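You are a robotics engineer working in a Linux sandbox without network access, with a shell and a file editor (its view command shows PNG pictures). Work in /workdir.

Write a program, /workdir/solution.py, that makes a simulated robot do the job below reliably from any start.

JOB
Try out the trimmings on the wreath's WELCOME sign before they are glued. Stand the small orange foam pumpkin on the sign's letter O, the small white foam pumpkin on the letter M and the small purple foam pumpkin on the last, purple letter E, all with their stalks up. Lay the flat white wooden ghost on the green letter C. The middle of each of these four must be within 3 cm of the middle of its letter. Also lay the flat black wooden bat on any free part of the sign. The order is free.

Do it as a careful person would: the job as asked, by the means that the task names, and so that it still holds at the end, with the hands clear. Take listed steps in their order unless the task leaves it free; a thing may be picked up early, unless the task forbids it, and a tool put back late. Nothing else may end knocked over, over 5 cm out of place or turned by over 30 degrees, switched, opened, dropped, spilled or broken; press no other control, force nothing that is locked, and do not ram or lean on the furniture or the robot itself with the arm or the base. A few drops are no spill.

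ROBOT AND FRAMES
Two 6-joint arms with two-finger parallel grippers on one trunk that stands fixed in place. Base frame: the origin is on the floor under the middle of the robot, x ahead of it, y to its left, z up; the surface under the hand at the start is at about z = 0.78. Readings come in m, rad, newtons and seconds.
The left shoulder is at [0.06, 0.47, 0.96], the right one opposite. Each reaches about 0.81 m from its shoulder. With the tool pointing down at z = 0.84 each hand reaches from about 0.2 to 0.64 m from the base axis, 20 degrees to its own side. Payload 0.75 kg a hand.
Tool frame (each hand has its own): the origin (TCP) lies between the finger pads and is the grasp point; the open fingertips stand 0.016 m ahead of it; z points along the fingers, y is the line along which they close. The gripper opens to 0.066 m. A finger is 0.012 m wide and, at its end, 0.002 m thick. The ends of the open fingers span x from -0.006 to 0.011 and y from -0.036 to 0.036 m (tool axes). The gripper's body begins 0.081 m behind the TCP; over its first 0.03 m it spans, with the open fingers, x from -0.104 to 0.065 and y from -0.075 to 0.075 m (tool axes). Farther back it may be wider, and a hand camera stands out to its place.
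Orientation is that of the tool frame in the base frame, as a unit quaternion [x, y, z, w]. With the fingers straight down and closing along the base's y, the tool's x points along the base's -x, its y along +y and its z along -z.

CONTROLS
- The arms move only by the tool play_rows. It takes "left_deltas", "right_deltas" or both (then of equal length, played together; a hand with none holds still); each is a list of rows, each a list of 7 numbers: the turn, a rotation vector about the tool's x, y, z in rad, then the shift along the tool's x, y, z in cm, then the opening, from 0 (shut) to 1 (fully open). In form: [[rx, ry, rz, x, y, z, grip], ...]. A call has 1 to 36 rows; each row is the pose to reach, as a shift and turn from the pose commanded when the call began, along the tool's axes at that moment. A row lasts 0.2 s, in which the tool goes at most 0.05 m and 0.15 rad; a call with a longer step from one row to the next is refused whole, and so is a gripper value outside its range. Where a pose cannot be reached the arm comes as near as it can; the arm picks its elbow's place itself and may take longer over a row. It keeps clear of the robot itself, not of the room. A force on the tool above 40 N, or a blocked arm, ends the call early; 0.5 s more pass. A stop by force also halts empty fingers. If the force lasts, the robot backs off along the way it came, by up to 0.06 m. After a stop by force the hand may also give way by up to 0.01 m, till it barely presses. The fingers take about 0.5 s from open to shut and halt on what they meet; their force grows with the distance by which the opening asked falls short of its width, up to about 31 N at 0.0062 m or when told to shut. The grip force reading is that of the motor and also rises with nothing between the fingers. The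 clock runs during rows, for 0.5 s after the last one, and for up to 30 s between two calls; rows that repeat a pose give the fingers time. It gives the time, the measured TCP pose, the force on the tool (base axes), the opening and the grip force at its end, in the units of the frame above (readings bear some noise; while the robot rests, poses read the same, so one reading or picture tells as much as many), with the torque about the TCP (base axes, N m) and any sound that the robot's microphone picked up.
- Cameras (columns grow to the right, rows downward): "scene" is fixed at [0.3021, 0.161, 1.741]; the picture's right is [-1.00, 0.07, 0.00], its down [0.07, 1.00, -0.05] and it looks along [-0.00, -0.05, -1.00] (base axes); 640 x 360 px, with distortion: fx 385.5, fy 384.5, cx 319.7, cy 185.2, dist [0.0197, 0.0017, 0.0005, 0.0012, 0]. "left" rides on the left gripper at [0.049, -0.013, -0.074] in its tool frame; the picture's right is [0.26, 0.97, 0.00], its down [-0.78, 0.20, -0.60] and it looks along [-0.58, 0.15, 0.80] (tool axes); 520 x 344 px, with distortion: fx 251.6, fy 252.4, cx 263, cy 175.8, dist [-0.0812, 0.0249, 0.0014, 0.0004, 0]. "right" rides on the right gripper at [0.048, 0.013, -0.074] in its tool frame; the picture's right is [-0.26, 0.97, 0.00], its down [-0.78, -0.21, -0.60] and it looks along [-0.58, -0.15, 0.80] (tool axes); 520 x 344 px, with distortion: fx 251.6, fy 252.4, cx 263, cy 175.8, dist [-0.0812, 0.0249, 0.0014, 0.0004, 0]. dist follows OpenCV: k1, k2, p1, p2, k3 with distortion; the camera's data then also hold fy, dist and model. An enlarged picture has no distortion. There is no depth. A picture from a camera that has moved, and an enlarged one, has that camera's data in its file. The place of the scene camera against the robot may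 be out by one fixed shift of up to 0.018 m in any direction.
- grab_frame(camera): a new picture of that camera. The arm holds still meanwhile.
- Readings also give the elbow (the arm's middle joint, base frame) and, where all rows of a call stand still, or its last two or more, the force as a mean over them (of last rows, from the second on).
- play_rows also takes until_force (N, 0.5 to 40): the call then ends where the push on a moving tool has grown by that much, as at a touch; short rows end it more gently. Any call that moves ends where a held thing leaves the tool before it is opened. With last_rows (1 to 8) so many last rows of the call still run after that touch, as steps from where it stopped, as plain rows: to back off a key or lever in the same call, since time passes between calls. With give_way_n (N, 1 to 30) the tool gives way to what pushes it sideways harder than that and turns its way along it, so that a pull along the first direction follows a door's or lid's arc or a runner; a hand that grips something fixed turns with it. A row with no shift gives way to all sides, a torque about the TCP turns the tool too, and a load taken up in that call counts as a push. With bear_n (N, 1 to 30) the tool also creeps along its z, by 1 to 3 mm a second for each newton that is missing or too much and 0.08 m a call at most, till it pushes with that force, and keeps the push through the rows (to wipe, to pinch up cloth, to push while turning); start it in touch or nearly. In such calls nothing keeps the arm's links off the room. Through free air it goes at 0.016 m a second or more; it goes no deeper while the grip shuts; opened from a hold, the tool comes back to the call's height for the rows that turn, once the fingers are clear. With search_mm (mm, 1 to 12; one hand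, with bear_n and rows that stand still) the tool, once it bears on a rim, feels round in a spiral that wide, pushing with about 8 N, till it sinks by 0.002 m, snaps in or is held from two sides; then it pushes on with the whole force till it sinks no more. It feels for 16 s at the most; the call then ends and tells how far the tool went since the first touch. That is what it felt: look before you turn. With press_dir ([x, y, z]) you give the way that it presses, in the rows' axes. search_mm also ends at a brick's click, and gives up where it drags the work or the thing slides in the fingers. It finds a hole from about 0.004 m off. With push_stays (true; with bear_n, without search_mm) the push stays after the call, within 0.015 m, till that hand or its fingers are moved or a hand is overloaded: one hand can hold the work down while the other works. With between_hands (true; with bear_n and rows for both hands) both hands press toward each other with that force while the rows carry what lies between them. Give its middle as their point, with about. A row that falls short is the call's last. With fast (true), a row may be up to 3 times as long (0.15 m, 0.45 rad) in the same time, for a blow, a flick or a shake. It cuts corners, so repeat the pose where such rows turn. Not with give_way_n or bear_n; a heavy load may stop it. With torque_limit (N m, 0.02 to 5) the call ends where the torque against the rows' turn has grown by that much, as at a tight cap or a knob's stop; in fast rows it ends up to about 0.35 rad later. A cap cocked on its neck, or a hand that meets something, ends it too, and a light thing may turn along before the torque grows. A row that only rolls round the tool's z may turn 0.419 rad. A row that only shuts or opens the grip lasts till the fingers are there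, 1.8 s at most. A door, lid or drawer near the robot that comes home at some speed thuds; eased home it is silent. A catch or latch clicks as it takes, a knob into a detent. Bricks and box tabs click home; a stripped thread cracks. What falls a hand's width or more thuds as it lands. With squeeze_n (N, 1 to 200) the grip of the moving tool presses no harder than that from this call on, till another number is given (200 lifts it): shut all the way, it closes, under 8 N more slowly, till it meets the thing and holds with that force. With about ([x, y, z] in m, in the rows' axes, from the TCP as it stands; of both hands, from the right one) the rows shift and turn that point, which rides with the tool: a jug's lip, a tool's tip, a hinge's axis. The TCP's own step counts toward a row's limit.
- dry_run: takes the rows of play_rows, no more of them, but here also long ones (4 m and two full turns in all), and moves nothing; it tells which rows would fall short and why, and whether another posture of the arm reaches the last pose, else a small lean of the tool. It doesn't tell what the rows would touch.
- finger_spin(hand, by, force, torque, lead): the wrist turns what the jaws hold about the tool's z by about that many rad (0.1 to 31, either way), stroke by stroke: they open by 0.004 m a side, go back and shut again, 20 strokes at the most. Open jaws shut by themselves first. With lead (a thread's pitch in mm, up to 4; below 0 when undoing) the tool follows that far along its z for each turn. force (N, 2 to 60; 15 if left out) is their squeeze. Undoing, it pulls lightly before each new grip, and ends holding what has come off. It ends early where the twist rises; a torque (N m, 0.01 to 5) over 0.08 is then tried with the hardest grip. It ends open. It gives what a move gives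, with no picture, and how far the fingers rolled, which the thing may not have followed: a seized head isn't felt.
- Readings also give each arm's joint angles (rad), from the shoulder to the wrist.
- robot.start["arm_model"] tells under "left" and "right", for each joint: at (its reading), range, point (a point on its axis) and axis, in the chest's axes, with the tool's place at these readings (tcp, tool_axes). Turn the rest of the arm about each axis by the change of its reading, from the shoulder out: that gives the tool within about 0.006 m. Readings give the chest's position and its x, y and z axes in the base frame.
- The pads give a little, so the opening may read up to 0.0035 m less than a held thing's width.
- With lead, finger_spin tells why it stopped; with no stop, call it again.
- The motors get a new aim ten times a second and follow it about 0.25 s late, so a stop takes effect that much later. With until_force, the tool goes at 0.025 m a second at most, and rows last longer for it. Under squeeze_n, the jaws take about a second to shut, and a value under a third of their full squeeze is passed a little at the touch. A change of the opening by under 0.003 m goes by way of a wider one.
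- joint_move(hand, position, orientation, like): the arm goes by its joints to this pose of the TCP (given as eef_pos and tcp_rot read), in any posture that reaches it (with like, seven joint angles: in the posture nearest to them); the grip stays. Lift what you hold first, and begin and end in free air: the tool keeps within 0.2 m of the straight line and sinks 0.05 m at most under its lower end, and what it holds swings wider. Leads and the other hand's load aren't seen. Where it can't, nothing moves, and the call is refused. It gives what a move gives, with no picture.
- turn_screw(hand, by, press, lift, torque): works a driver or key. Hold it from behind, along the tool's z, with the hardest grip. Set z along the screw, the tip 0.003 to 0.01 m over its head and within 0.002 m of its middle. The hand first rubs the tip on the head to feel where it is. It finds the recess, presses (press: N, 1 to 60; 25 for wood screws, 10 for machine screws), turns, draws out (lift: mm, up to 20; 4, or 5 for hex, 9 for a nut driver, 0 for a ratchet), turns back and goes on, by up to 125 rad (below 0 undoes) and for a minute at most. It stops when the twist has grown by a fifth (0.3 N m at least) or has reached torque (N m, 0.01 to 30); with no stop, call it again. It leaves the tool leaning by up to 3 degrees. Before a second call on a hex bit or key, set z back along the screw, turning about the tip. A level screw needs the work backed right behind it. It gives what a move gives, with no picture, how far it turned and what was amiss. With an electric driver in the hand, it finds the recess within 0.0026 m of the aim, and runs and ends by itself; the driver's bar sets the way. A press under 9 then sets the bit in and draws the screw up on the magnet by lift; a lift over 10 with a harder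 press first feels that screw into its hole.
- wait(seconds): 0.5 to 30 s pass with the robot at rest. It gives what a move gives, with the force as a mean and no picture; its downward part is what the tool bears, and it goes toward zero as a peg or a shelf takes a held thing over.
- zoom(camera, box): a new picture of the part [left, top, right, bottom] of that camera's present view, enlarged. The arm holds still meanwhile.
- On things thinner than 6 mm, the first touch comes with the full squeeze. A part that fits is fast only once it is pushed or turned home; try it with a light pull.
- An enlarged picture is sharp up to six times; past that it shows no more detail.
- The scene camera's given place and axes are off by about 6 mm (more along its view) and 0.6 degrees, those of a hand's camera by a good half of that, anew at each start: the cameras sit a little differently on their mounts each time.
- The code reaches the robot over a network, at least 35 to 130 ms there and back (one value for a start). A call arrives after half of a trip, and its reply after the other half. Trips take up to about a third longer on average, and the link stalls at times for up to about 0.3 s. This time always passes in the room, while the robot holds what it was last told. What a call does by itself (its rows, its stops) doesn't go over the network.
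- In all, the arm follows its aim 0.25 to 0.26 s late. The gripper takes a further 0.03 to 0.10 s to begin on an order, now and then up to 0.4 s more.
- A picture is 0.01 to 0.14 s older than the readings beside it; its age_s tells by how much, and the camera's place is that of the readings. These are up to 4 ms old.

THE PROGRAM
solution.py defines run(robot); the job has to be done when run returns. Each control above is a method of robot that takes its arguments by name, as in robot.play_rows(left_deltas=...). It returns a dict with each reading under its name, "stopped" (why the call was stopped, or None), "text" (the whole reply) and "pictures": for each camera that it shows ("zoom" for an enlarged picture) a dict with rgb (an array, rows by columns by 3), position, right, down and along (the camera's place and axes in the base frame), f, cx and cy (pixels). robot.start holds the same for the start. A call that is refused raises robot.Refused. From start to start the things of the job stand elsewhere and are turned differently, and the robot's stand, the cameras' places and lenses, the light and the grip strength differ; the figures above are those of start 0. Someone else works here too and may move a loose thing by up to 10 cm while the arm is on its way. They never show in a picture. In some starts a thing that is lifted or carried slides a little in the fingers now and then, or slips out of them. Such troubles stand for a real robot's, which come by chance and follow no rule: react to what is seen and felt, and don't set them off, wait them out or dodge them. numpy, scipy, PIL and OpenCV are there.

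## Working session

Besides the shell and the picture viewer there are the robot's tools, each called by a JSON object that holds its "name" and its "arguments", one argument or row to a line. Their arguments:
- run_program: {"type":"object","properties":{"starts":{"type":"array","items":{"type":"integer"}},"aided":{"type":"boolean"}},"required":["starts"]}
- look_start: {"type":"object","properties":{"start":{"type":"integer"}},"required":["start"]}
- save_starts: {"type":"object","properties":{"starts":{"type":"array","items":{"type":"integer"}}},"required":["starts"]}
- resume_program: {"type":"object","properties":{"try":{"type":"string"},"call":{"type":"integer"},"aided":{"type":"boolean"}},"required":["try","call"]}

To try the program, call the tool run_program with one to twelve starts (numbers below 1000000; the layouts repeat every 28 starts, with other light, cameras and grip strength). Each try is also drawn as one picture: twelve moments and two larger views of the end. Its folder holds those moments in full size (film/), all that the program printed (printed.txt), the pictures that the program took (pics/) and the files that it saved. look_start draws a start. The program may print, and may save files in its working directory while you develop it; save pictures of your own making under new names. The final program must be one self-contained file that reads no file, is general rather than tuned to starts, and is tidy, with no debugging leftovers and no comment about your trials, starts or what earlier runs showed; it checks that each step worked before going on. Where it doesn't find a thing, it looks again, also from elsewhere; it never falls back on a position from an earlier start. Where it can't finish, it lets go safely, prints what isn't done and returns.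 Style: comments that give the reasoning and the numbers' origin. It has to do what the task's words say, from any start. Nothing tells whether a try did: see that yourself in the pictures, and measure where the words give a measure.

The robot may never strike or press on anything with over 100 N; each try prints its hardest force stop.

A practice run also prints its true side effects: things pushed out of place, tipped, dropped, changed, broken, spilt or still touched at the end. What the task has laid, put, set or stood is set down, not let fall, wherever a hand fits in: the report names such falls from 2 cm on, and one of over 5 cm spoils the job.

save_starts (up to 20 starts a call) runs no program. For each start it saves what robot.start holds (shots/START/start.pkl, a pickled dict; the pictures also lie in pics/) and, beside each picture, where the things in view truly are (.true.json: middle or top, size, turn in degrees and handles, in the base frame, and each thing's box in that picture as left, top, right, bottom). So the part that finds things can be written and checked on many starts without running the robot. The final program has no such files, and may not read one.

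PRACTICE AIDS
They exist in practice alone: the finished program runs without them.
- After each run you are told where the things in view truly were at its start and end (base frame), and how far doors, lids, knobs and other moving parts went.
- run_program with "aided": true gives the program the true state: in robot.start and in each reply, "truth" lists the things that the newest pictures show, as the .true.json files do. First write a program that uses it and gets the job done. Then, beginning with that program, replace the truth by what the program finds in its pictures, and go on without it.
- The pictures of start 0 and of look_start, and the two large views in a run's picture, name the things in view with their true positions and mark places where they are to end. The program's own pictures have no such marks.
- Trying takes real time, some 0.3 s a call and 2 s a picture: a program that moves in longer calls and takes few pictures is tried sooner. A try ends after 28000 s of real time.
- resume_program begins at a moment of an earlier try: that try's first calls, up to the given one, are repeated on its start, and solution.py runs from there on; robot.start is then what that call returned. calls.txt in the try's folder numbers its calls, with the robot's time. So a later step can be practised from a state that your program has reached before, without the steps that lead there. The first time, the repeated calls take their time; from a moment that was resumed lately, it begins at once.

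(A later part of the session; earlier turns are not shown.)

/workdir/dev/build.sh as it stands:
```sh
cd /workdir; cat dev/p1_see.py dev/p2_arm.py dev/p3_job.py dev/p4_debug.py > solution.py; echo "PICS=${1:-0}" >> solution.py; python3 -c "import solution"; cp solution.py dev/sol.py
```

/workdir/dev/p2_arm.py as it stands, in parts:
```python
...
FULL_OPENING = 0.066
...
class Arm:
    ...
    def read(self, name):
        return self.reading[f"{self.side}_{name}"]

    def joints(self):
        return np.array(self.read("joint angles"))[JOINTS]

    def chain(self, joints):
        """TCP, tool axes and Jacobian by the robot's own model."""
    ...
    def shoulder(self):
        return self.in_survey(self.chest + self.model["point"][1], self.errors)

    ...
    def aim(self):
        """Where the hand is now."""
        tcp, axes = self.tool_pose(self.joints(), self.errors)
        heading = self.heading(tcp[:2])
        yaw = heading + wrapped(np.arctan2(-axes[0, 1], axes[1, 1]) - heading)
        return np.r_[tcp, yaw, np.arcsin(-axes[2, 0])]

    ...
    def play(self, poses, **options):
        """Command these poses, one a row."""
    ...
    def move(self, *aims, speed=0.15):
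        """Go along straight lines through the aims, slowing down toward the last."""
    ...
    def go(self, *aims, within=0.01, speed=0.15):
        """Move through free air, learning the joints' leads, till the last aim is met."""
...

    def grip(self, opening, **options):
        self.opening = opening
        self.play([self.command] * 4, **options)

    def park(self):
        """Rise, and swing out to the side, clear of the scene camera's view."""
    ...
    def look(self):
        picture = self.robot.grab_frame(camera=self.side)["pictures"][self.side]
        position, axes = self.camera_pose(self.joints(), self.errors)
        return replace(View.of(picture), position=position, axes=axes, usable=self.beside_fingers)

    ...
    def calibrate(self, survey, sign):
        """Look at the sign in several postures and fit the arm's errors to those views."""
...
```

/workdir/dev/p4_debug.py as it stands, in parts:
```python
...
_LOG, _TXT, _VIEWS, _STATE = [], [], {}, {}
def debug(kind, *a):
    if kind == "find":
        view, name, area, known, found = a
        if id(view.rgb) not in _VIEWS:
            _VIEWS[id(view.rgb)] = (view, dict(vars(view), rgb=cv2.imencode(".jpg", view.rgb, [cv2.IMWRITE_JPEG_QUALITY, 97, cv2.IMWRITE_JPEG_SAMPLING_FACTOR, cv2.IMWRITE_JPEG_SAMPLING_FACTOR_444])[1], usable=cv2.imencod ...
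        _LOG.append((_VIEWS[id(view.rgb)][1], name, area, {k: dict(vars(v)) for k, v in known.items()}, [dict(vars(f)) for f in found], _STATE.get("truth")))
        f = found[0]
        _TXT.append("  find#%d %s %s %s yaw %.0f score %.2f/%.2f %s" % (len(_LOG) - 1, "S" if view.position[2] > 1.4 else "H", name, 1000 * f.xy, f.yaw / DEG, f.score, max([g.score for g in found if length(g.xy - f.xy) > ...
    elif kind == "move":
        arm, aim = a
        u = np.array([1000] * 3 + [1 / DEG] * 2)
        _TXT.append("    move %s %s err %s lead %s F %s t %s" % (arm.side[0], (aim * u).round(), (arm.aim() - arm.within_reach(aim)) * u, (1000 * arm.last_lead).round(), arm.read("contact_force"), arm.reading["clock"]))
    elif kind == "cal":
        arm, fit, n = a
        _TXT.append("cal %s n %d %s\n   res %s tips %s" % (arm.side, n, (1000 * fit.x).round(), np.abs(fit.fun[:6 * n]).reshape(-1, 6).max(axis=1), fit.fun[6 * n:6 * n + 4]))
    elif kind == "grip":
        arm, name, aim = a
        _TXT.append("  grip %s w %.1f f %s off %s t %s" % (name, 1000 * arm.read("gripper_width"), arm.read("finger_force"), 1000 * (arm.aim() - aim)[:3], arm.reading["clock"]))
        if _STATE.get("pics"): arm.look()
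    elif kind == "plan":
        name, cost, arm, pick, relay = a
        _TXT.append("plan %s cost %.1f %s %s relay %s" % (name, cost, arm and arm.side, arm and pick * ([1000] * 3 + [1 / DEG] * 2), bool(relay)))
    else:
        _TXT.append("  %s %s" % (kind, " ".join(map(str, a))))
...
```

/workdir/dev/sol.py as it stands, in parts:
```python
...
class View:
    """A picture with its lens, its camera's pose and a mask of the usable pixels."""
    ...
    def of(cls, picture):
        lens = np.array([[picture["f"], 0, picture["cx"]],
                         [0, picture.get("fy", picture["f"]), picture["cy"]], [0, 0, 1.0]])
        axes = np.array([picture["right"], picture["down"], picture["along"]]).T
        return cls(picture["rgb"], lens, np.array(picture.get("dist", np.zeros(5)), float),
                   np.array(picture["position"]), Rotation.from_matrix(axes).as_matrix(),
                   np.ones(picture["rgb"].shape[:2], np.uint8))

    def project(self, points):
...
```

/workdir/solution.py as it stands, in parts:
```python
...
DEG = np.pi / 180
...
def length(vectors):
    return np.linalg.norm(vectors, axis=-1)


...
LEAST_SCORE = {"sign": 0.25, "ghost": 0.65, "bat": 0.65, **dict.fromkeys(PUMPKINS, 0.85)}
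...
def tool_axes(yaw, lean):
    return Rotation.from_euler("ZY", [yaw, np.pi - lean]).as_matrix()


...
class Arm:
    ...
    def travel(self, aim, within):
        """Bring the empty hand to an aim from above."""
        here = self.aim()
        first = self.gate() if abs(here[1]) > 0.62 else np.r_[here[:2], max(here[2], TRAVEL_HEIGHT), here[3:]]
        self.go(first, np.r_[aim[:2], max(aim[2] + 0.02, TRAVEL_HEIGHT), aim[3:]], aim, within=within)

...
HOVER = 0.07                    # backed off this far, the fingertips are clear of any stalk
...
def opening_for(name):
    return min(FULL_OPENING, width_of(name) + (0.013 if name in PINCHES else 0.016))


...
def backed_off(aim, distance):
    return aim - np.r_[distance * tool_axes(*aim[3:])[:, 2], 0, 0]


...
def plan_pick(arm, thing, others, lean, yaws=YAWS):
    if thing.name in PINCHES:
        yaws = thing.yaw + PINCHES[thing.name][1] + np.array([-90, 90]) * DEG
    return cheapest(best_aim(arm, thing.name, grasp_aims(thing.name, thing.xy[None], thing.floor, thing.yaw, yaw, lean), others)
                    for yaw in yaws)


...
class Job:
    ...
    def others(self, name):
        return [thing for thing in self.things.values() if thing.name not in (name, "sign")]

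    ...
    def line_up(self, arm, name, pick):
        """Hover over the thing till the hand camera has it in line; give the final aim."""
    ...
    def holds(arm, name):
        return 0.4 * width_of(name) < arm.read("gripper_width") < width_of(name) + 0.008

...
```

```bash
cd /workdir; python3 - <<'EOF'
s=open('dev/p2_arm.py').read()
s=s.replace('''    def grip(self, opening, **options):
''','''    def nudge(self, rise):
        self.play([(self.command[0] + [0, 0, rise], self.command[1])] * 2)
        debug("nudge", self, rise)

    def touch_down(self, lowest):
        """Sink in small steps till the floor stops the hand, and then barely bear on it."""
        # The shoulder gives way by a radian for 450 N m, so the hand is stiffer near it.
        give = length(self.aim()[:2] - self.shoulder()[:2]) ** 2 / 450
        step = np.clip(6 * give, 0.001, 0.003)
        while self.aim()[2] > lowest:
            before = self.read("eef_pos")[2]
            self.nudge(-step)
            if before - self.read("eef_pos")[2] < step / 3:
                break
        # Friction keeps the push up; the hand would lift off at a reading of -9 N.
        self.nudge(np.clip(self.read("contact_force")[2] + 3, 0, 30) * give)

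    def grip(self, opening, **options):
''')
open('dev/p2_arm.py','w').write(s)
s=open('dev/p4_debug.py').read()
s=s.replace('''    elif kind == "cal":''','''    elif kind == "nudge":
        arm, rise = a
        _TXT.append("    nudge %.1f at %s ez %.1f F %s T %s" % (1000 * rise, 1000 * arm.aim()[:3], 1000 * arm.read("eef_pos")[2], arm.read("contact_force"), arm.read("wrist_torque")))
    elif kind == "cal":''')
s=s.replace('''off %s t %s" % (name, 1000 * arm.read("gripper_width"), arm.read("finger_force"), 1000 * (arm.aim() - aim)[:3],''','''off %s F %s t %s" % (name, 1000 * arm.read("gripper_width"), arm.read("finger_force"), 1000 * (arm.aim() - aim)[:3], arm.read("contact_force"),''')
open('dev/p4_debug.py','w').write(s)
EOF
cat > dev/x_lean.py <<'EOF'

def _run(robot):
    job = Job(robot)
    for arm in job.arms: arm.park()
    survey = job.survey()
    name = "ghost"
    arm = min(job.arms, key=lambda a: length(job.things[name].xy - a.shoulder()[:2]))
    arm.calibrate(survey, job.things["sign"])
    LEAST_SCORE["ghost"] = 0.55
    for lean, squeeze in ((20, 5), (20, 10), (0, 5), (0, 20), (10, 5), (10, 20), (28, 5), (20, 3), (20, 20), (15, 7)):
        try:
            cost, pick = plan_pick(arm, job.things[name], job.others(name), lean * DEG)
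            pick = job.line_up(arm, name, pick)
            arm.opening = opening_for(name)
            arm.go(backed_off(pick, 0.012), within=0.002, speed=0.08)
            arm.move(pick + [0, 0, 0.001, 0, 0], speed=0.04)
            arm.touch_down(pick[2] - 0.008)
            arm.grip(0.0, squeeze_n=squeeze)
            debug("grip", arm, name, pick)
            low = arm.aim()
            arm.go(low + [0, 0, 0.015, 0, 0], speed=0.1)
            arm.go(low + [0, 0.02, 0.015, 0.5, 0], low + [0, 0, 0.015, 0, 0], speed=0.1)
            debug("grip", arm, name, pick)
            arm.look()
            debug("RESULT", lean, squeeze, job.holds(arm, name))
            arm.move(low + [0, 0, 0.001, 0, 0], speed=0.04)
        except Setback as e:
            debug("RESULT", lean, squeeze, str(e)[:70])
        arm.grip(opening_for(name))
        arm.go(arm.aim() + [0, 0, HOVER, 0, 0], within=0.03, speed=0.08)
        arm.opening = FULL_OPENING
        if not arm.command_known:
            tcp, axes = arm.chain(arm.joints())[:2]
            arm.reading = robot.joint_move(hand=arm.side, position=tcp.tolist(), like=list(arm.read("joint angles")), orientation=Rotation.from_matrix(axes).as_quat().tolist())
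            arm.command, arm.command_known = (tcp, axes), True
EOF
bash dev/build.sh; cat dev/x_lean.py >> solution.py
```

```text
(no output)
```

{"name": "run_program", "arguments": {
  "starts": [16,21],
  "aided": true
}}

```text
start 16: the program ran to its end; ended at 258 s after 158 calls; force stops 0; side effects: none; picture: runs/010_start16/film.png
truly, at the start (base frame, m): wooden ghost middle [0.422, 0.105, 0.781], turned 89.0 degrees; welcome sign middle [0.534, 0.06, 0.783], turned -90.0 degrees; wooden bat middle [0.435, 0.386, 0.781], turned -106.0 degrees; foam pumpkin middle [0.342, -0.114, 0.804], turned -90.0 degrees; sign face top [0.534, -0.062, 0.784], turned -91.0 degrees; foam pumpkin middle [0.335, 0.13, 0.804], turned 58.0 degrees; foam pumpkin middle [0.407, -0.4, 0.804], turned 166.0 degrees
truly, at the end (base frame, m): wooden ghost middle [0.44, 0.099, 0.781], turned 84.0 degrees; welcome sign middle [0.549, 0.058, 0.783], turned -92.0 degrees; wooden bat middle [0.435, 0.386, 0.781], turned -106.0 degrees; foam pumpkin middle [0.342, -0.114, 0.804], turned -90.0 degrees; sign face top [0.544, -0.064, 0.784], turned -93.0 degrees; foam pumpkin middle [0.407, -0.4, 0.804], turned 166.0 degrees; tied mesh curl middle [0.827, 0.208, 0.824], its own corners [[0.808, 0.268, 0.803], [0.874, 0.181, 0.826], [0.859, 0.165, 0.824], [0.77, 0.222, 0.812]], 82% lying open; tied mesh curl middle [0.85, 0.144, 0.832], its own corners [[0.847, 0.171, 0.834], [0.881, 0.161, 0.832], [0.872, 0.135, 0.828], [0.821, 0.115, 0.819]], 100% lying open; tied mesh curl middle [0.858, 0.055, 0.814], its own corners [[0.871, 0.044, 0.81], [0.87, 0.085, 0.813], [0.854, 0.08, 0.812], [0.843, 0.027, 0.81]], 100% lying open; tied mesh curl middle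 [0.865, 0.12, 0.871], its own corners [[0.831, 0.107, 0.878], [0.871, 0.159, 0.853], [0.888, 0.146, 0.862], [0.853, 0.095, 0.887]], 32% lying open; tied mesh curl middle [0.868, 0.09, 0.84], its own corners [[0.862, 0.047, 0.825], [0.887, 0.128, 0.834], [0.881, 0.128, 0.832], [0.845, 0.054, 0.826]], 56% lying open; tied mesh curl middle [0.863, 0.217, 0.834], its own corners [[0.866, 0.262, 0.806], [0.879, 0.171, 0.842], [0.875, 0.171, 0.844], [0.854, 0.26, 0.807]], 57% lying open

start 21: the program ran to its end; ended at 138 s after 69 calls; force stops 0; side effects: none; picture: runs/010_start21/film.png
truly, at the start (base frame, m): wooden ghost middle [0.227, 0.213, 0.781], turned -84.0 degrees; welcome sign middle [0.447, 0.048, 0.783], turned -78.0 degrees; wooden bat middle [0.372, 0.396, 0.781], turned 16.0 degrees; foam pumpkin middle [0.252, -0.095, 0.804], turned 175.0 degrees; sign face top [0.472, -0.071, 0.785], turned -79.0 degrees; foam pumpkin middle [0.263, 0.085, 0.804], turned -73.0 degrees; foam pumpkin middle [0.414, -0.308, 0.804], turned -59.0 degrees
truly, at the end (base frame, m): wooden ghost middle [0.241, 0.145, 0.781], turned -69.0 degrees; welcome sign middle [0.447, 0.048, 0.783], turned -78.0 degrees; wooden bat middle [0.372, 0.396, 0.781], turned 16.0 degrees; foam pumpkin middle [0.252, -0.095, 0.804], turned 175.0 degrees; sign face top [0.472, -0.071, 0.785], turned -79.0 degrees; foam pumpkin middle [0.263, 0.085, 0.804], turned -73.0 degrees; foam pumpkin middle [0.414, -0.308, 0.804], turned -59.0 degrees; small bowl middle [0.61, -0.68, 0.801], turned -90.0 degrees
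```

```bash
cd /workdir; grep RESULT runs/010_start*/out.txt; sed -n 12,75p runs/010_start16/out.txt | cut -c1-150; sed -n 12,40p runs/010_start21/out.txt | cut -c1-150
```

```text
runs/010_start16/out.txt:  RESULT 20 5 stopped in row 4 (left hand): the held thing left the tool; the comman
runs/010_start16/out.txt:  RESULT 20 10 stopped in row 4 (left hand): the held thing left the tool; the comman
runs/010_start16/out.txt:  RESULT 0 5 True
runs/010_start16/out.txt:  RESULT 0 20 True
runs/010_start16/out.txt:  RESULT 10 5 True
runs/010_start16/out.txt:  RESULT 10 20 True
runs/010_start16/out.txt:  RESULT 28 5 stopped in row 5 (left hand): the held thing left the tool; the comman
runs/010_start16/out.txt:  RESULT 20 3 stopped in row 5 (left hand): the held thing left the tool; the comman
runs/010_start16/out.txt:  RESULT 20 20 stopped in row 4 (left hand): the held thing left the tool; the comman
runs/010_start16/out.txt:  RESULT 15 7 stopped in row 4 (left hand): the held thing left the tool; the comman
runs/010_start21/out.txt:  RESULT 20 5 False
runs/010_start21/out.txt:  RESULT 20 10 it has to be taken another way
runs/010_start21/out.txt:  RESULT 0 5 it has to be taken another way
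runs/010_start21/out.txt:  RESULT 0 20 it has to be taken another way
runs/010_start21/out.txt:  RESULT 10 5 it has to be taken another way
runs/010_start21/out.txt:  RESULT 10 20 it has to be taken another way
runs/010_start21/out.txt:  RESULT 28 5 it has to be taken another way
runs/010_start21/out.txt:  RESULT 20 3 it has to be taken another way
runs/010_start21/out.txt:  RESULT 20 20 it has to be taken another way
runs/010_start21/out.txt:  RESULT 15 7 it has to be taken another way
    move l [512. 115. 910.  24.   0.] err [ 0.5 -0.3 -1.5  0.4 -0.2] lead [ -1. -43.  11.   0. -12.  -0.] F [22.1, -17.7, 3.6] t 32.5
  reg 338 368
  reg 390 450
  reg 260 276
  reg 358 401
cal left n 4 [  3.   2.  -7. -27.  34. -33.   3.   8.   4.  -1.   1.  -0.   1.   5.  -5.   4.   0.]
   res [0.4 0.5 0.9 0.8] tips [-0.  -0.  -0.1 -0.2]
    move l [418. 112. 864.   0.  20.] err [-1.2  0.4 -4.3 -0.3 -0.4] lead [ 3. -9.  6. -6. -5.  5.] F [2.3, -1.9, 5.9] t 42.2
    move l [418. 112. 864.   0.  20.] err [-0.6 -0.1 -2.6 -0.   0.1] lead [  1. -46.  -9.  -2.   1.  -0.] F [-0.5, 1.3, -8.9] t 43.6
  find#6 H ghost [428. 110.] yaw 89 score 0.95/0.45 0.0
    move l [440. 110. 809.  -1.  20.] err [-1.4  0.2  0.3 -0.2  0.1] lead [ -3.  -5. -16.   1.  -2.  -7.] F [-10.4, 11.9, 3.7] t 46.0
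    move l [444. 110. 799.  -1.  20.] err [ 0.5 -0.1  0.8 -0.2  0.1] lead [ -2.  -3. -17.  -0.   1.  -3.] F [-11.8, 12.5, 4.7] t 47.8
    nudge -3.0 at [445.6 109.5 798.5] ez 799.3 F [-12.4, 11.9, 7.1] T [0.37, 0.26, 0.18]
    nudge -3.0 at [445.5 108.6 798.7] ez 799.3 F [-10.5, 9.4, 11.2] T [0.59, 0.41, 0.3]
    nudge 8.7 at [445.4 108.7 799.1] ez 799.3 F [-8.6, 10.5, 1.1] T [-0.26, -0.19, -0.11]
  grip ghost w 40.0 f 5.6 off [1.4 0.3 1.8] F [-9.2, 10.0, 2.8] t 53.0
!! ['stopped in row 4 (left hand): the held thing left the tool'] t 54.3
  RESULT 20 5 stopped in row 4 (left hand): the held thing left the tool; the comman
    move l [446. 109. 882.  -1.  20.] err [ 2.4 -0.4  4.3 -0.2  0.6] lead [ -1. -38. -17.   3.   9.  -4.] F [0.9, -0.4, -8.5] t 58.2
    move l [420. 110. 864.  -1.  20.] err [-2.3 -0.9 -0.7 -0.2 -0.3] lead [-3. -6.  7. -4. -8.  4.] F [2.0, -2.9, 6.0] t 61.2
  find#7 H ghost [427.2 110. ] yaw 89 score 0.96/0.44 0.0
    move l [439. 110. 809.  -1.  20.] err [ 0.2 -3.4  3.2 -0.3  0.2] lead [ -4.  -4. -10.  -8.  -9.   8.] F [-11.6, 12.2, 3.2] t 63.6
    move l [439. 110. 809.  -1.  20.] err [ 0.2  2.1 -2.3  0.1  0.1] lead [-2. -4. -2. -0. -0.  1.] F [3.7, -4.9, 5.3] t 64.9
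    move l [439. 110. 809.  -1.  20.] err [-0.5  3.1 -2.7  0.3 -0.5] lead [  2.  -6. -14.  -1.   6.  -2.] F [-10.7, 13.3, 1.6] t 66.3
    move l [439. 110. 809.  -1.  20.] err [2.2 1.5 0.7 0.2 0.1] lead [  1. -39. -11.   3.  -4.  -3.] F [0.0, 1.3, -5.5] t 67.7
    move l [443. 110. 799.  -1.  20.] err [-1.5 -0.6  0.3 -0.1 -0.1] lead [ -0.  -5. -12.   0.  -5.  -1.] F [-9.8, 12.7, 5.0] t 69.4
    nudge -3.0 at [441.9 107.8 799.2] ez 799.1 F [-10.8, 12.6, 8.1] T [0.49, 0.26, 0.2]
    nudge 6.7 at [441.5 108.1 799. ] ez 799.1 F [-9.2, 9.9, 1.3] T [-0.27, -0.19, -0.16]
  grip ghost w 39.1 f 9.9 off [-0.6 -0.8  2.3] F [-1.8, 1.4, 4.9] t 74.0
!! ['stopped in row 4 (left hand): the held thing left the tool'] t 75.3
  RESULT 20 10 stopped in row 4 (left hand): the held thing left the tool; the comman
    move l [443. 110. 875.  -1.  20.] err [ 0.1 -0.6  3.3 -0.3  0.4] lead [  1. -32. -12.   2.   7.  -2.] F [-0.3, 0.8, -9.7] t 79.2
    move l [448. 110. 866.  -1.   0.] err [-1.3 -1.8  3.7 -0.2  0.4] lead [-4.  2. -5.  4. -2. -3.] F [2.9, -3.4, 6.6] t 82.5
    move l [448. 110. 866.  -1.   0.] err [-1.6  0.7 -3.6 -0.1 -0.5] lead [ -6.  -5. -11.   5.   1.  -3.] F [-16.8, 15.0, -0.7] t 83.9
  find#8 H ghost [428.  108.8] yaw 89 score 0.89/0.46 0.0
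    move l [449. 108. 808.  -1.   0.] err [2.2 0.  2.3 0.2 0.1] lead [-1. -2. -3. -3.  0.  3.] F [1.1, -1.3, 4.9] t 86.3
    move l [449. 108. 808.  -1.   0.] err [ 1.  -0.6 -0.8  0.1  0.1] lead [ 0. -7.  5.  2. -2. -1.] F [-4.7, 5.1, 4.0] t 87.6
    move l [449. 108. 797.  -1.   0.] err [-1.6  0.6 -0.8  0.1 -0.2] lead [-1. -6. -0.  4. -3. -5.] F [2.6, -2.9, 5.4] t 89.4
    nudge -3.0 at [447.8 108.5 796.2] ez 796.3 F [2.6, -3.1, 10.6] T [0.11, 0.25, -0.09]
    nudge 8.4 at [447.4 108.9 796.2] ez 796.5 F [3.1, -2.4, 1.1] T [-0.33, -0.31, -0.02]
  grip ghost w 41.2 f 7.2 off [-2.6  0.7  0.2] F [2.6, -1.9, 2.5] t 93.8
    move l [446. 109. 811.  -1.  -0.] err [-2.9  0.9 -8.8  0.  -0.9] lead [ -1. -49. -12.   1.   0.  -3.] F [2.5, -4.0, -8.0] t 95.4
    move l [446. 109. 811.  -1.  -0.] err [ 0.8  1.1  0.1  0.2 -0. ] lead [  2.  -6. -14.   0.   2.  -3.] F [-14.9, 14.8, 2.1] t 98.8
  grip ghost w 41.2 f 6.4 off [-1.8  1.9 15.3] F [-14.9, 14.8, 2.1] t 98.8
  RESULT 0 5 True
    move l [446. 109. 797.  -1.  -0.] err [-1.8  0.7 -0.8 -0.2 -0.1] lead [ 1. -2. -6. -1.  3.  1.] F [-3.5, 4.6, 5.6] t 100.6
    move l [444. 111. 866.  -1.  -1.] err [-1.2  1.2  0.6 -0.2  0.1] lead [ -1. -41. -26.   1.   7.   1.] F [-1.4, 1.0, -8.7] t 104.6
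    move l [449. 108. 866.  -1.   0.] err [ 0.3  1.2 -4.2  0.2 -0.3] lead [  2. -12.   1.  -2.   3.   0.] F [4.2, -3.5, 5.1] t 106.8
    move l [449. 108. 866.  -1.   0.] err [ 2.9 -0.8  2.9  0.1  0.2] lead [  5. -45.  -9.  -3.  -2.   1.] F [-2.0, 2.3, -8.3] t 108.1
    move l [449. 108. 866.  -1.   0.] err [-0.8 -1.3  0.8 -0.2 -0.1] lead [  1. -49.  10.   0.  -7.   0.] F [18.6, -16.3, -1.3] t 109.5
  find#9 H ghost [426.  110.8] yaw 89 score 0.85/0.46 0.0
    move l [447. 110. 808.  -1.   0.] err [-3.2 -0.7  0.2 -0.1 -0.2] lead [-3. -6.  1. -1. -4. -2.] F [3.1, -3.8, 6.0] t 111.9
    move l [447. 110. 808.  -1.   0.] err [-0.5  0.4 -0.  -0.1 -0.2] lead [ -2.  -6. -10.  -2.  -4.   1.] F [-15.9, 15.0, 2.3] t 113.2
    move l [447. 110. 797.  -1.   0.] err [ 0.6 -0.7  1.  -0.1  0. ] lead [-1. -5.  4. -5. -5.  3.] F [3.2, -2.7, 5.3] t 115.0
    nudge -3.0 at [447.7 109.6 796.4] ez 796.7 F [1.2, -2.9, 7.6] T [0.4, 0.29, 0.05]
    nudge -3.0 at [447.7 109.6 796.4] ez 796.6 F [1.5, -2.3, 12.9] T [0.7, 0.37, 0.01]
    nudge 9.8 at [446.9 110.4 795.9] ez 796.8 F [4.6, -5.0, 2.4] T [-0.1, -0.34, 0.0]
  grip ghost w 41.5 f 18.4 off [0.1 0.4 0.1] F [9.2, -9.6, 3.2] t 119.8
    move l [447. 111. 811.  -1.  -0.] err [ 1.   0.3 -2.3 -0.1  0.3] lead [ -2. -53. -10.   3.   2.   0.] F [-0.2, 0.6, -8.1] t 121.4
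    move l [447. 111. 811.  -1.  -0.] err [-0.8  0.7 -1.2  0.3 -0.3] lead [ 1. -9. -8. -1. -4. -4.] F [-16.1, 15.9, 1.4] t 125.0
  grip ghost w 41.5 f 18.2 off [-0.7  1.1 13.9] F [-16.1, 15.9, 1.4] t 125.0
  RESULT 0 20 True
    move l [447. 111. 797.  -1.  -0.] err [-0.5 -1.5  1.9 -0.2  0. ] lead [-1. -7.  4.  2. -8. -2.] F [3.4, -2.5, 6.7] t 126.8
    move l [447. 109. 868.  -1.   0.] err [-0.7 -0.1 -0.9  0.3  0. ] lead [  1. -50. -18.  -1.   7.  -3.] F [1.1, 0.6, -9.8] t 130.7
    move l [414.  98. 910.  16.   0.] err [-0.6 -0.7 -0.8  0.1  0. ] lead [-2. -5. -2.  2. -3.  4.] F [1.7, -2.3, 6.2] t 32.9
  reg 357 378
  reg 358 412
  reg 303 319
  reg 388 424
cal left n 4 [ 7. -5. -1. 11.  8. 36. -5. 12.  3. -1. -3.  3.  1.  1.  4.  5. -2.]
   res [0.4 0.4 0.8 0.6] tips [ 0.   0.1  0.1 -0.3]
    move l [ 243.  216.  864. -174.   20.] err [ 1.2 -0.5  0.9 -0.2 -0.3] lead [ 4. -3.  1.  5. -2. -2.] F [0.6, -1.8, 6.0] t 48.8
  find#6 H ghost [237.2 214. ] yaw -84 score 0.85/0.40 0.0
    move l [ 226.  213.  809. -174.   20.] err [ 0.3 -1.8  1.5 -0.  -0.3] lead [ -1.   0.   4.   8.  -3. -10.] F [2.2, -1.0, 6.4] t 51.4
    move l [ 226.  213.  809. -174.   20.] err [ 0.1 -0.5 -0.8 -0.1  0. ] lead [-2. -3.  6.  7. -1. -7.] F [0.8, -1.8, 6.0] t 52.8
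    move l [ 222.  212.  799. -174.   20.] err [-1.   1.7 -0.5  0.   0.3] lead [ 1. -3.  1.  5. -3. -4.] F [1.2, 0.5, 5.8] t 54.5
    nudge -1.2 at [220.8 213.9 798.1] ez 796.9 F [1.9, 1.3, 9.7] T [0.07, 0.2, -0.06]
    nudge -1.2 at [221.1 213.6 798. ] ez 796.9 F [2.3, 1.7, 12.1] T [0.15, 0.14, -0.06]
    nudge 3.0 at [221.1 213.6 798. ] ez 796.9 F [1.1, 0.9, 7.1] T [-0.12, -0.18, -0.02]
  grip ghost w 0.0 f 25.5 off [-1.6  2.   0.2] F [4.2, -2.1, 5.8] t 63.6
    move l [ 220.  214.  813. -174.   20.] err [ 0.4  1.4 -1.8 -0.2 -0.5] lead [ -2. -33. -10.   1.   4.   2.] F [-1.1, 0.1, -10.5] t 65.2
    move l [ 220.  214.  813. -174.   20.] err [ 1.1  0.7  0.4  0.2 -0.1] lead [  2.  -1. -11.   2.   4.  -7.] F [-3.2, 5.5, 2.5] t 68.5
  grip ghost w 0.0 f 25.8 off [-0.5  2.7 15.5] F [-3.2, 5.5, 2.5] t 68.5
  RESULT 20 5 False
    move l [ 220.  214.  799. -174.   20.] err [-0.9  1.4 -0.6  0.1  0.4] lead [ 6. -2.  1.  1. -2. -0.] F [2.8, -1.8, 6.6] t 70.4
    move l [ 219.  216.  868. -174.   21.] err [-0.2 -0.8  0.2 -0.1 -0. ] lead [ -0. -33. -10.   1.   5.   4.] F [-0.5, -0.1, -9.6] t 74.8
    move l [ 245.  215.  864. -174.   20.] err [-1.8  1.6 -1.  -0.3  0.2] lead [-2.  1. -2.  5.  0.  2.] F [0.8, -1.1, 5.9] t 77.1
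  find#7 H ghost [250.  146.8] yaw -70 score 0.96/0.40 0.0
  RESULT 20 10 it has to be taken another way
    move l [ 244.  217.  932. -174.   20.] err [ 1.1  0.9  1.5  0.2 -0.2] lead [  1. -28.  -9.   3.   4.   2.] F [5.2, -5.8, -4.4] t 82.9
    move l [ 230.  139.  866. -160.    0.] err [-0.2 -0.4  0.1  0.1  0.2] lead [ 1.  0. -2. -2.  0.  4.] F [1.0, -0.8, 6.5] t 85.5
  find#8 H ghost [250.  146.8] yaw -70 score 0.90/0.36 0.0
  RESULT 0 5 it has to be taken another way
```

View /workdir/runs/009_start14/film.png

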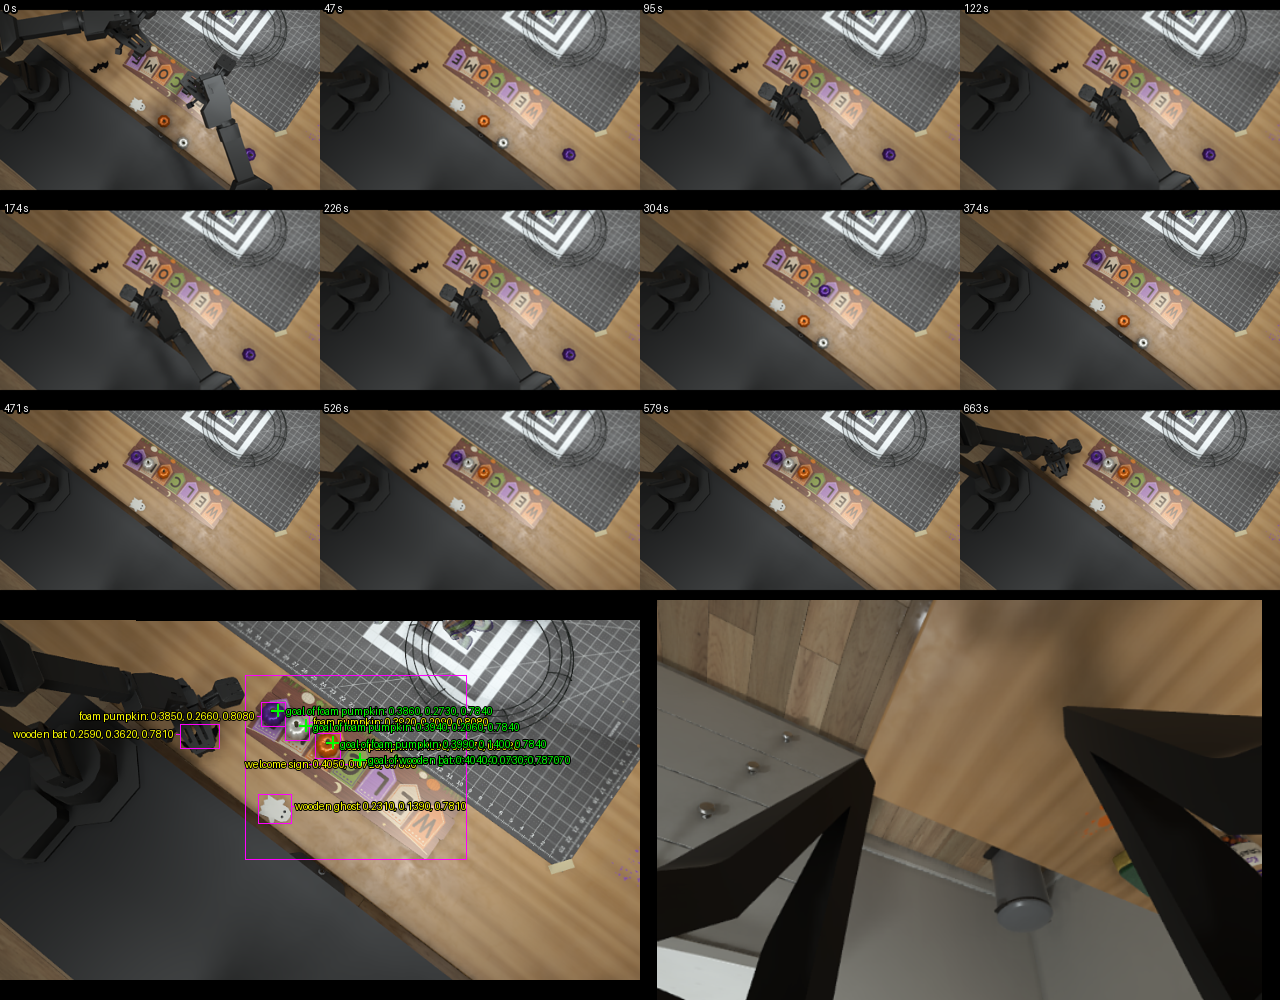

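```bash
cd /workdir; cat > dev/x_deck.py <<'EOF'

def _run(robot):
    job = Job(robot)
    L, R = job.arms
    R.park()
    def dry(arm, aims):
        tcp, axes = arm.command
        rows = [[*Rotation.from_matrix(axes.T @ tool_axes(*a[3:])).as_rotvec(), *(100 * axes.T @ (a[:3] - tcp)), 0.8] for a in map(np.array, aims)]
        r = robot._r.dry_run(left_deltas=np.array(rows).tolist())
        return r["text"]
    for yaw in (-80, -170):
        L.go(np.array([0.25, 0.14, 0.95, yaw * DEG, 0]))
        for x in (0.12, 0.16, 0.18, 0.20, 0.22, 0.24):
            print(yaw, x, dry(L, [[x, 0.14, z, yaw * DEG, 0] for z in (0.95, 0.90, 0.85, 0.796)])[:700])
    L.go(np.array([0.22, 0.14, 0.92, -170 * DEG, 0])); L.look()
    L.go(np.array([0.28, 0.10, 0.88, -170 * DEG, 0.4])); L.look()
    L.go(np.array([0.28, 0.10, 0.95, -170 * DEG, 0.0]), np.array([0.16, 0.10, 0.95, -170 * DEG, 0.0])); L.look()
    L.go(np.array([0.35, 0.12, 0.93, 0, 0]))
    R.travel(np.array([0.35, -0.08, 0.97, 90 * DEG, 0.7]), within=0.01)
    for yaw in (0, -90, -170):
        L.go(np.array([0.35, 0.12, 0.93, yaw * DEG, 0])); R.look()
        print(L.read("eef_pos"), L.read("tcp_rot"))
EOF
bash dev/build.sh; cat dev/x_deck.py >> solution.py
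```

```text
(no output)
```

{"name": "run_program", "arguments": {
  "starts": [14],
  "aided": true
}}

```text
start 14: the program ran to its end; ended at 49 s after 31 calls; force stops 0; side effects: none; picture: runs/011_start14/film.png
truly, at the start (base frame, m): wooden ghost middle [0.231, 0.139, 0.781], turned -170.0 degrees; welcome sign middle [0.405, 0.072, 0.783], turned 91.0 degrees; wooden bat middle [0.261, 0.369, 0.781], turned 154.0 degrees; foam pumpkin middle [0.22, -0.096, 0.804], turned -80.0 degrees; sign face top [0.402, 0.193, 0.784], turned 91.0 degrees; foam pumpkin middle [0.242, 0.015, 0.804], turned -99.0 degrees; foam pumpkin middle [0.34, -0.327, 0.804], turned -82.0 degrees; tied mesh curl middle [0.727, 0.208, 0.824], its own corners [[0.708, 0.268, 0.803], [0.774, 0.181, 0.826], [0.759, 0.165, 0.824], [0.67, 0.222, 0.812]], 82% lying open
truly, at the end (base frame, m): wooden ghost middle [0.231, 0.139, 0.781], turned -170.0 degrees; welcome sign middle [0.405, 0.072, 0.783], turned 91.0 degrees; wooden bat middle [0.261, 0.369, 0.781], turned 154.0 degrees; foam pumpkin middle [0.22, -0.096, 0.804], turned -80.0 degrees; sign face top [0.402, 0.193, 0.784], turned 91.0 degrees; foam pumpkin middle [0.242, 0.015, 0.804], turned -99.0 degrees; foam pumpkin middle [0.34, -0.327, 0.804], turned -82.0 degrees; tied mesh curl middle [0.727, 0.208, 0.824], its own corners [[0.708, 0.268, 0.803], [0.774, 0.181, 0.826], [0.759, 0.165, 0.824], [0.67, 0.222, 0.812]], 82% lying open; tied mesh curl middle [0.75, 0.144, 0.832], its own corners [[0.747, 0.171, 0.834], [0.781, 0.161, 0.832], [0.772, 0.135, 0.828], [0.721, 0.115, 0.819]], 100% lying open; tied mesh curl middle [0.765, 0.12, 0.871], its own corners [[0.731, 0.108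, 0.878], [0.771, 0.159, 0.853], [0.788, 0.146, 0.862], [0.753, 0.095, 0.887]], 32% lying open; tied mesh curl middle [0.768, 0.09, 0.84], its own corners [[0.762, 0.047, 0.825], [0.787, 0.129, 0.834], [0.781, 0.128, 0.832], [0.745, 0.054, 0.826]], 56% lying open; tied mesh curl middle [0.758, 0.055, 0.814], its own corners [[0.771, 0.044, 0.81], [0.77, 0.085, 0.813], [0.754, 0.08, 0.812], [0.743, 0.027, 0.81]], 100% lying open; tied mesh curl middle [0.763, 0.217, 0.834], its own corners [[0.766, 0.262, 0.806], [0.779, 0.171, 0.842], [0.775, 0.171, 0.844], [0.754, 0.26, 0.807]], 57% lying open
-80 0.12 left hand would fall short: row 4 (row 4: the arm would meet the robot's body; short by 0.055 m and 0.0 rad; no clear posture reaches the last pose from here)
-80 0.16 left hand would fall short: row 4 (row 4: the arm would meet the robot's body; short by 0.055 m and 0.0 rad; no clear posture reaches the last pose from here)
-80 0.18 left hand would fall short: row 4 (row 4: the arm would meet the robot's body; short by 0.054 m and 0.0 rad; no clear posture reaches the last pose from here)
-80 0.2 left hand would fall short: row 4 (row 4: the arm would meet the robot's body; short by 0.053 m and 0.0 rad; no clear posture reaches the last pose from here)
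-80 0.22 left hand would fall short: row 4 (row 4: the arm would meet the robot's body; short by 0.029 m and 0.0 rad; no clear posture reaches the last pose from here; it does with the tool turned by [-0.087, 0.524, 0.0] rad about the base axes)
-80 0.24 every row is in reach
-170 0.12 left hand would fall short: row 4 (row 4: the arm would meet the robot's body; short by 0.056 m and 0.0 rad; no clear posture reaches the last pose from here)
-170 0.16 left hand would fall short: row 4 (row 4: the arm would meet the robot's body; short by 0.055 m and 0.0 rad; no clear posture reaches the last pose from here)
-170 0.18 left hand would fall short: row 4 (row 4: the arm would meet the robot's body; short by 0.053 m and 0.0 rad; no clear posture reaches the last pose from here)
-170 0.2 left hand would fall short: row 4 (row 4: the arm would meet the robot's body; short by 0.012 m and 0.0 rad; no clear posture reaches the last pose from here; it does with the tool turned by [0.262, 0.052, 0.0] rad about the base axes)
-170 0.22 every row is in reach
-170 0.24 every row is in reach
[0.3495, 0.1215, 0.9267] [-0.002, 1.0, 0.003, -0.002]
[0.3506, 0.1208, 0.9287] [0.703, 0.711, -0.003, 0.0]
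[0.352, 0.1202, 0.9331] [0.996, 0.087, 0.002, 0.001]
```

```bash
cd /workdir; ls runs/011_start14/pics; python3 -c "
import cv2,numpy as np,glob
fs=[f for f in sorted(glob.glob('runs/011_start14/pics/*.png')) if '000_' not in f]
ims=[(255*(cv2.imread(f)/255)**0.55).astype('uint8') for f in fs]
cv2.imwrite('m.png',np.vstack([np.hstack(ims[:3]),np.hstack(ims[3:6])]))"
cat > dev/x_deck.py <<'EOF'

def _run(robot):
    import re
    job = Job(robot)
    L, R = job.arms
    R.park()
    out = []
    def dry(arm, aims, g):
        tcp, axes = arm.command
        rows = [[*Rotation.from_matrix(axes.T @ tool_axes(*a[3:])).as_rotvec(), *(100 * axes.T @ (a[:3] - tcp)), g] for a in map(np.array, aims)]
        t = robot._r.dry_run(left_deltas=np.array(rows).tolist())["text"]
        out.append((aims, g, t))
    for yaw in range(-180, 61, 15):
        L.go(np.array([0.28, 0.14, 0.95, yaw * DEG, 0]))
        for z, lean, g in ((0.796, 0, 0.8), (0.796, 0, 0.0), (0.803, 0, 1), (0.797, 8, 0.8), (0.803, 20, 1), (0.825, 0, .8), (0.845, 0, .8), (0.86, 0, .8)):
            dry(L, [[x, 0.14, z, yaw * DEG, lean * DEG] for x in (0.32, 0.12)], g)
    for y in (0.3, 0.38, 0.47):
        for yaw in (-90, -45, 0):
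            L.go(np.array([0.30, y, 0.95, yaw * DEG, 0]))
            for z in (0.796, 0.866, 0.91):
                dry(L, [[x, y, z, yaw * DEG, 0] for x in (0.32, 0.12)], 0.8)
    pickle.dump(out, open("deck.pkl", "wb"))
EOF
bash dev/build.sh; cat dev/x_deck.py >> solution.py
```

```text
000_left.json
000_left.png
000_right.json
000_right.png
000_scene.json
000_scene.png
020_left.json
020_left.png
022_left.json
022_left.png
025_left.json
025_left.png
032_right.json
032_right.png
035_right.json
035_right.png
037_right.json
037_right.png
```

View /workdir/m.png

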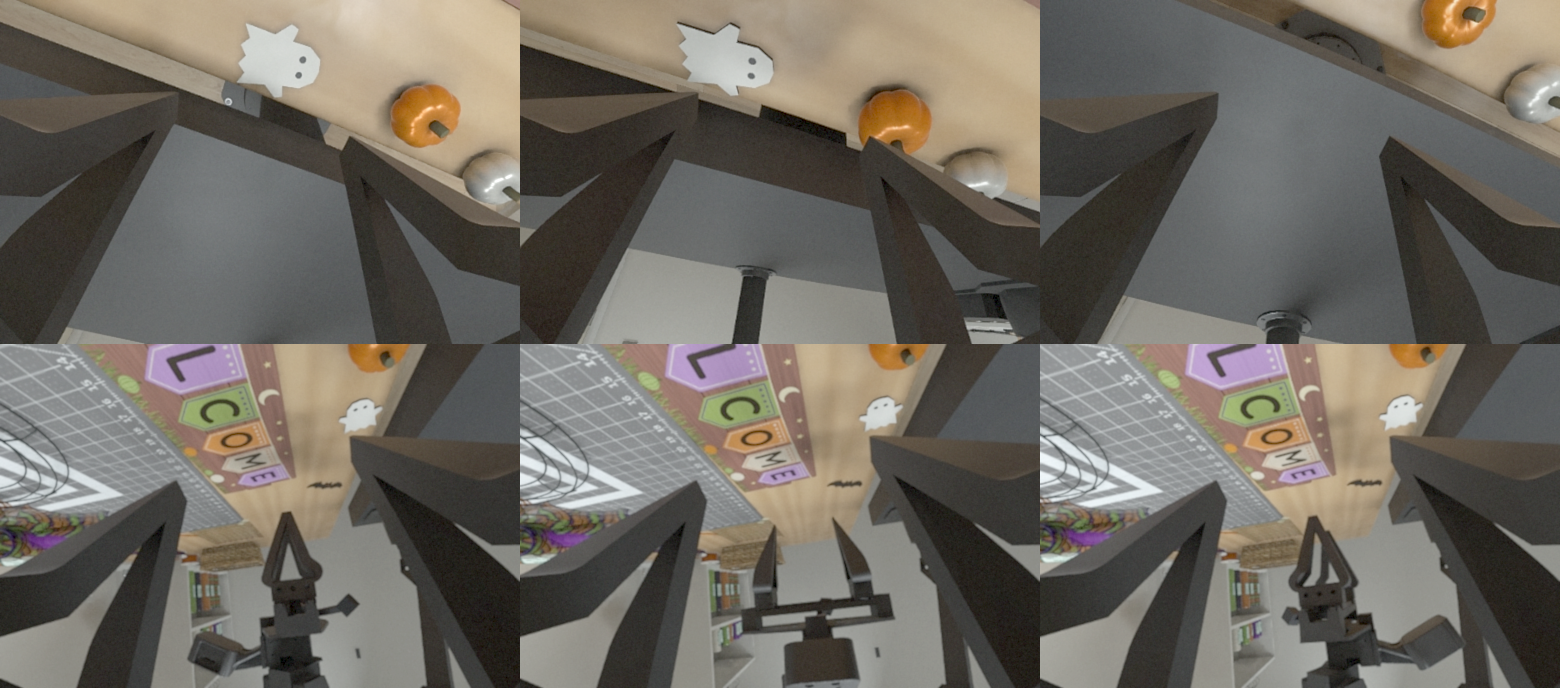

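{"name": "run_program", "arguments": {
  "starts": [21],
  "aided": true
}}

```text
start 21: the program ran to its end; ended at 88 s after 191 calls; force stops 0; side effects: none; picture: runs/012_start21/film.png
truly, at the start (base frame, m): wooden ghost middle [0.227, 0.213, 0.781], turned -84.0 degrees; welcome sign middle [0.447, 0.048, 0.783], turned -78.0 degrees; wooden bat middle [0.372, 0.396, 0.781], turned 16.0 degrees; foam pumpkin middle [0.252, -0.095, 0.804], turned 175.0 degrees; sign face top [0.472, -0.071, 0.785], turned -79.0 degrees; foam pumpkin middle [0.263, 0.085, 0.804], turned -73.0 degrees; foam pumpkin middle [0.414, -0.308, 0.804], turned -59.0 degrees
truly, at the end (base frame, m): wooden ghost middle [0.227, 0.213, 0.781], turned -84.0 degrees; welcome sign middle [0.447, 0.048, 0.783], turned -78.0 degrees; wooden bat middle [0.372, 0.396, 0.781], turned 16.0 degrees; foam pumpkin middle [0.252, -0.095, 0.804], turned 175.0 degrees; sign face top [0.472, -0.071, 0.785], turned -79.0 degrees; foam pumpkin middle [0.263, 0.085, 0.804], turned -73.0 degrees; foam pumpkin middle [0.414, -0.308, 0.804], turned -59.0 degrees; flat striped mesh piece middle [0.562, 0.65, 0.782], its own corners [[0.467, 0.777, 0.787], [0.467, 0.523, 0.79], [0.657, 0.523, 0.79], [0.657, 0.777, 0.787]], 100% lying open; small bowl middle [0.61, -0.68, 0.801], turned -90.0 degrees
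```

```bash
cd /workdir; python3 - <<'EOF'
import pickle,re,numpy as np,cv2,json,sys
o=pickle.load(open('runs/012_start21/deck.pkl','rb'))
rows={}
for aims,g,t in o:
    m=re.search(r'short by ([\d.]+) m',t)
    a=aims[-1]
    rows.setdefault((a[1],round(np.degrees(a[3]))),[]).append(('%3d'%(1000*(0.12+float(m[1])))+(' ' if 'body' in t else '?')) if m else ' -- ')
print('cols: (.796,0,.8) (.796,0,0) (.803,0,1) (.797,8,.8) (.803,20,1) .825 .845 .86')
for k,v in rows.items(): print(k,' '.join(v))
sys.path.insert(0,'dev'); import sol as S
ims=[]
for n in ('032','035'):
    j=json.load(open(f'runs/011_start14/pics/{n}_right.json')); j['rgb']=cv2.imread(f'runs/011_start14/pics/{n}_right.png')
    v=S.View.of(j)
    X,Z=np.meshgrid(np.arange(0.22,0.48,0.0004),np.arange(1.09,0.89,-0.0004))
    P=np.stack([X,0*X+0.121,Z],-1)
    im=cv2.remap(v.rgb,v.project(P).astype(np.float32),None,cv2.INTER_CUBIC)
    im=(255*(im/255)**0.55).astype('uint8')
    im[::25,::3]=(0,255,255); im[::3,::25]=(0,255,255)
    ims.append(im)
cv2.imwrite('m.png',np.hstack(ims))
EOF
```

```text
cols: (.796,0,.8) (.796,0,0) (.803,0,1) (.797,8,.8) (.803,20,1) .825 .845 .86
(0.14, -180) 196  196  193  190  184  186  179   -- 
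(0.14, -165) 210  210  208  204  196  196  187   -- 
(0.14, -150) 221  221  218  216  209  206  196   -- 
(0.14, -135) 229  229  225  224  218  213  202   -- 
(0.14, -120) 235  235  230  230  224  218  208   -- 
(0.14, -105) 236  236  230  232  227  220  211   -- 
(0.14, -90) 231  231  228  231  232  220  211   -- 
(0.14, -75) 236  236  230  237  239  221  213   -- 
(0.14, -60) 232  232  230  236  240  220  211   -- 
(0.14, -45) 227  227  225  232  237  215  208   -- 
(0.14, -30) 219  219  216  224  228  208  201   -- 
(0.14, -15) 207  207  206  212  218  200  194   -- 
(0.14, 0) 195  195  193  200  206  188  185   -- 
(0.14, 15) 209  209  206  213  220  200  193   -- 
(0.14, 30) 219  219  218  224  229  209  202   -- 
(0.14, 45) 227  227  224  231  236  215  208   -- 
(0.14, 60) 232  232  230  236  240  220  211   -- 
(0.3, -90) 232   --   -- 
(0.3, -45) 229   --   -- 
(0.3, 0) 195   --   -- 
(0.38, -90) 232  189  155 
(0.38, -45) 229  145  129 
(0.38, 0) 197  176  159 
(0.47, -90) 242  216  195 
(0.47, -45) 231  209  189 
(0.47, 0) 227  183  170 
```

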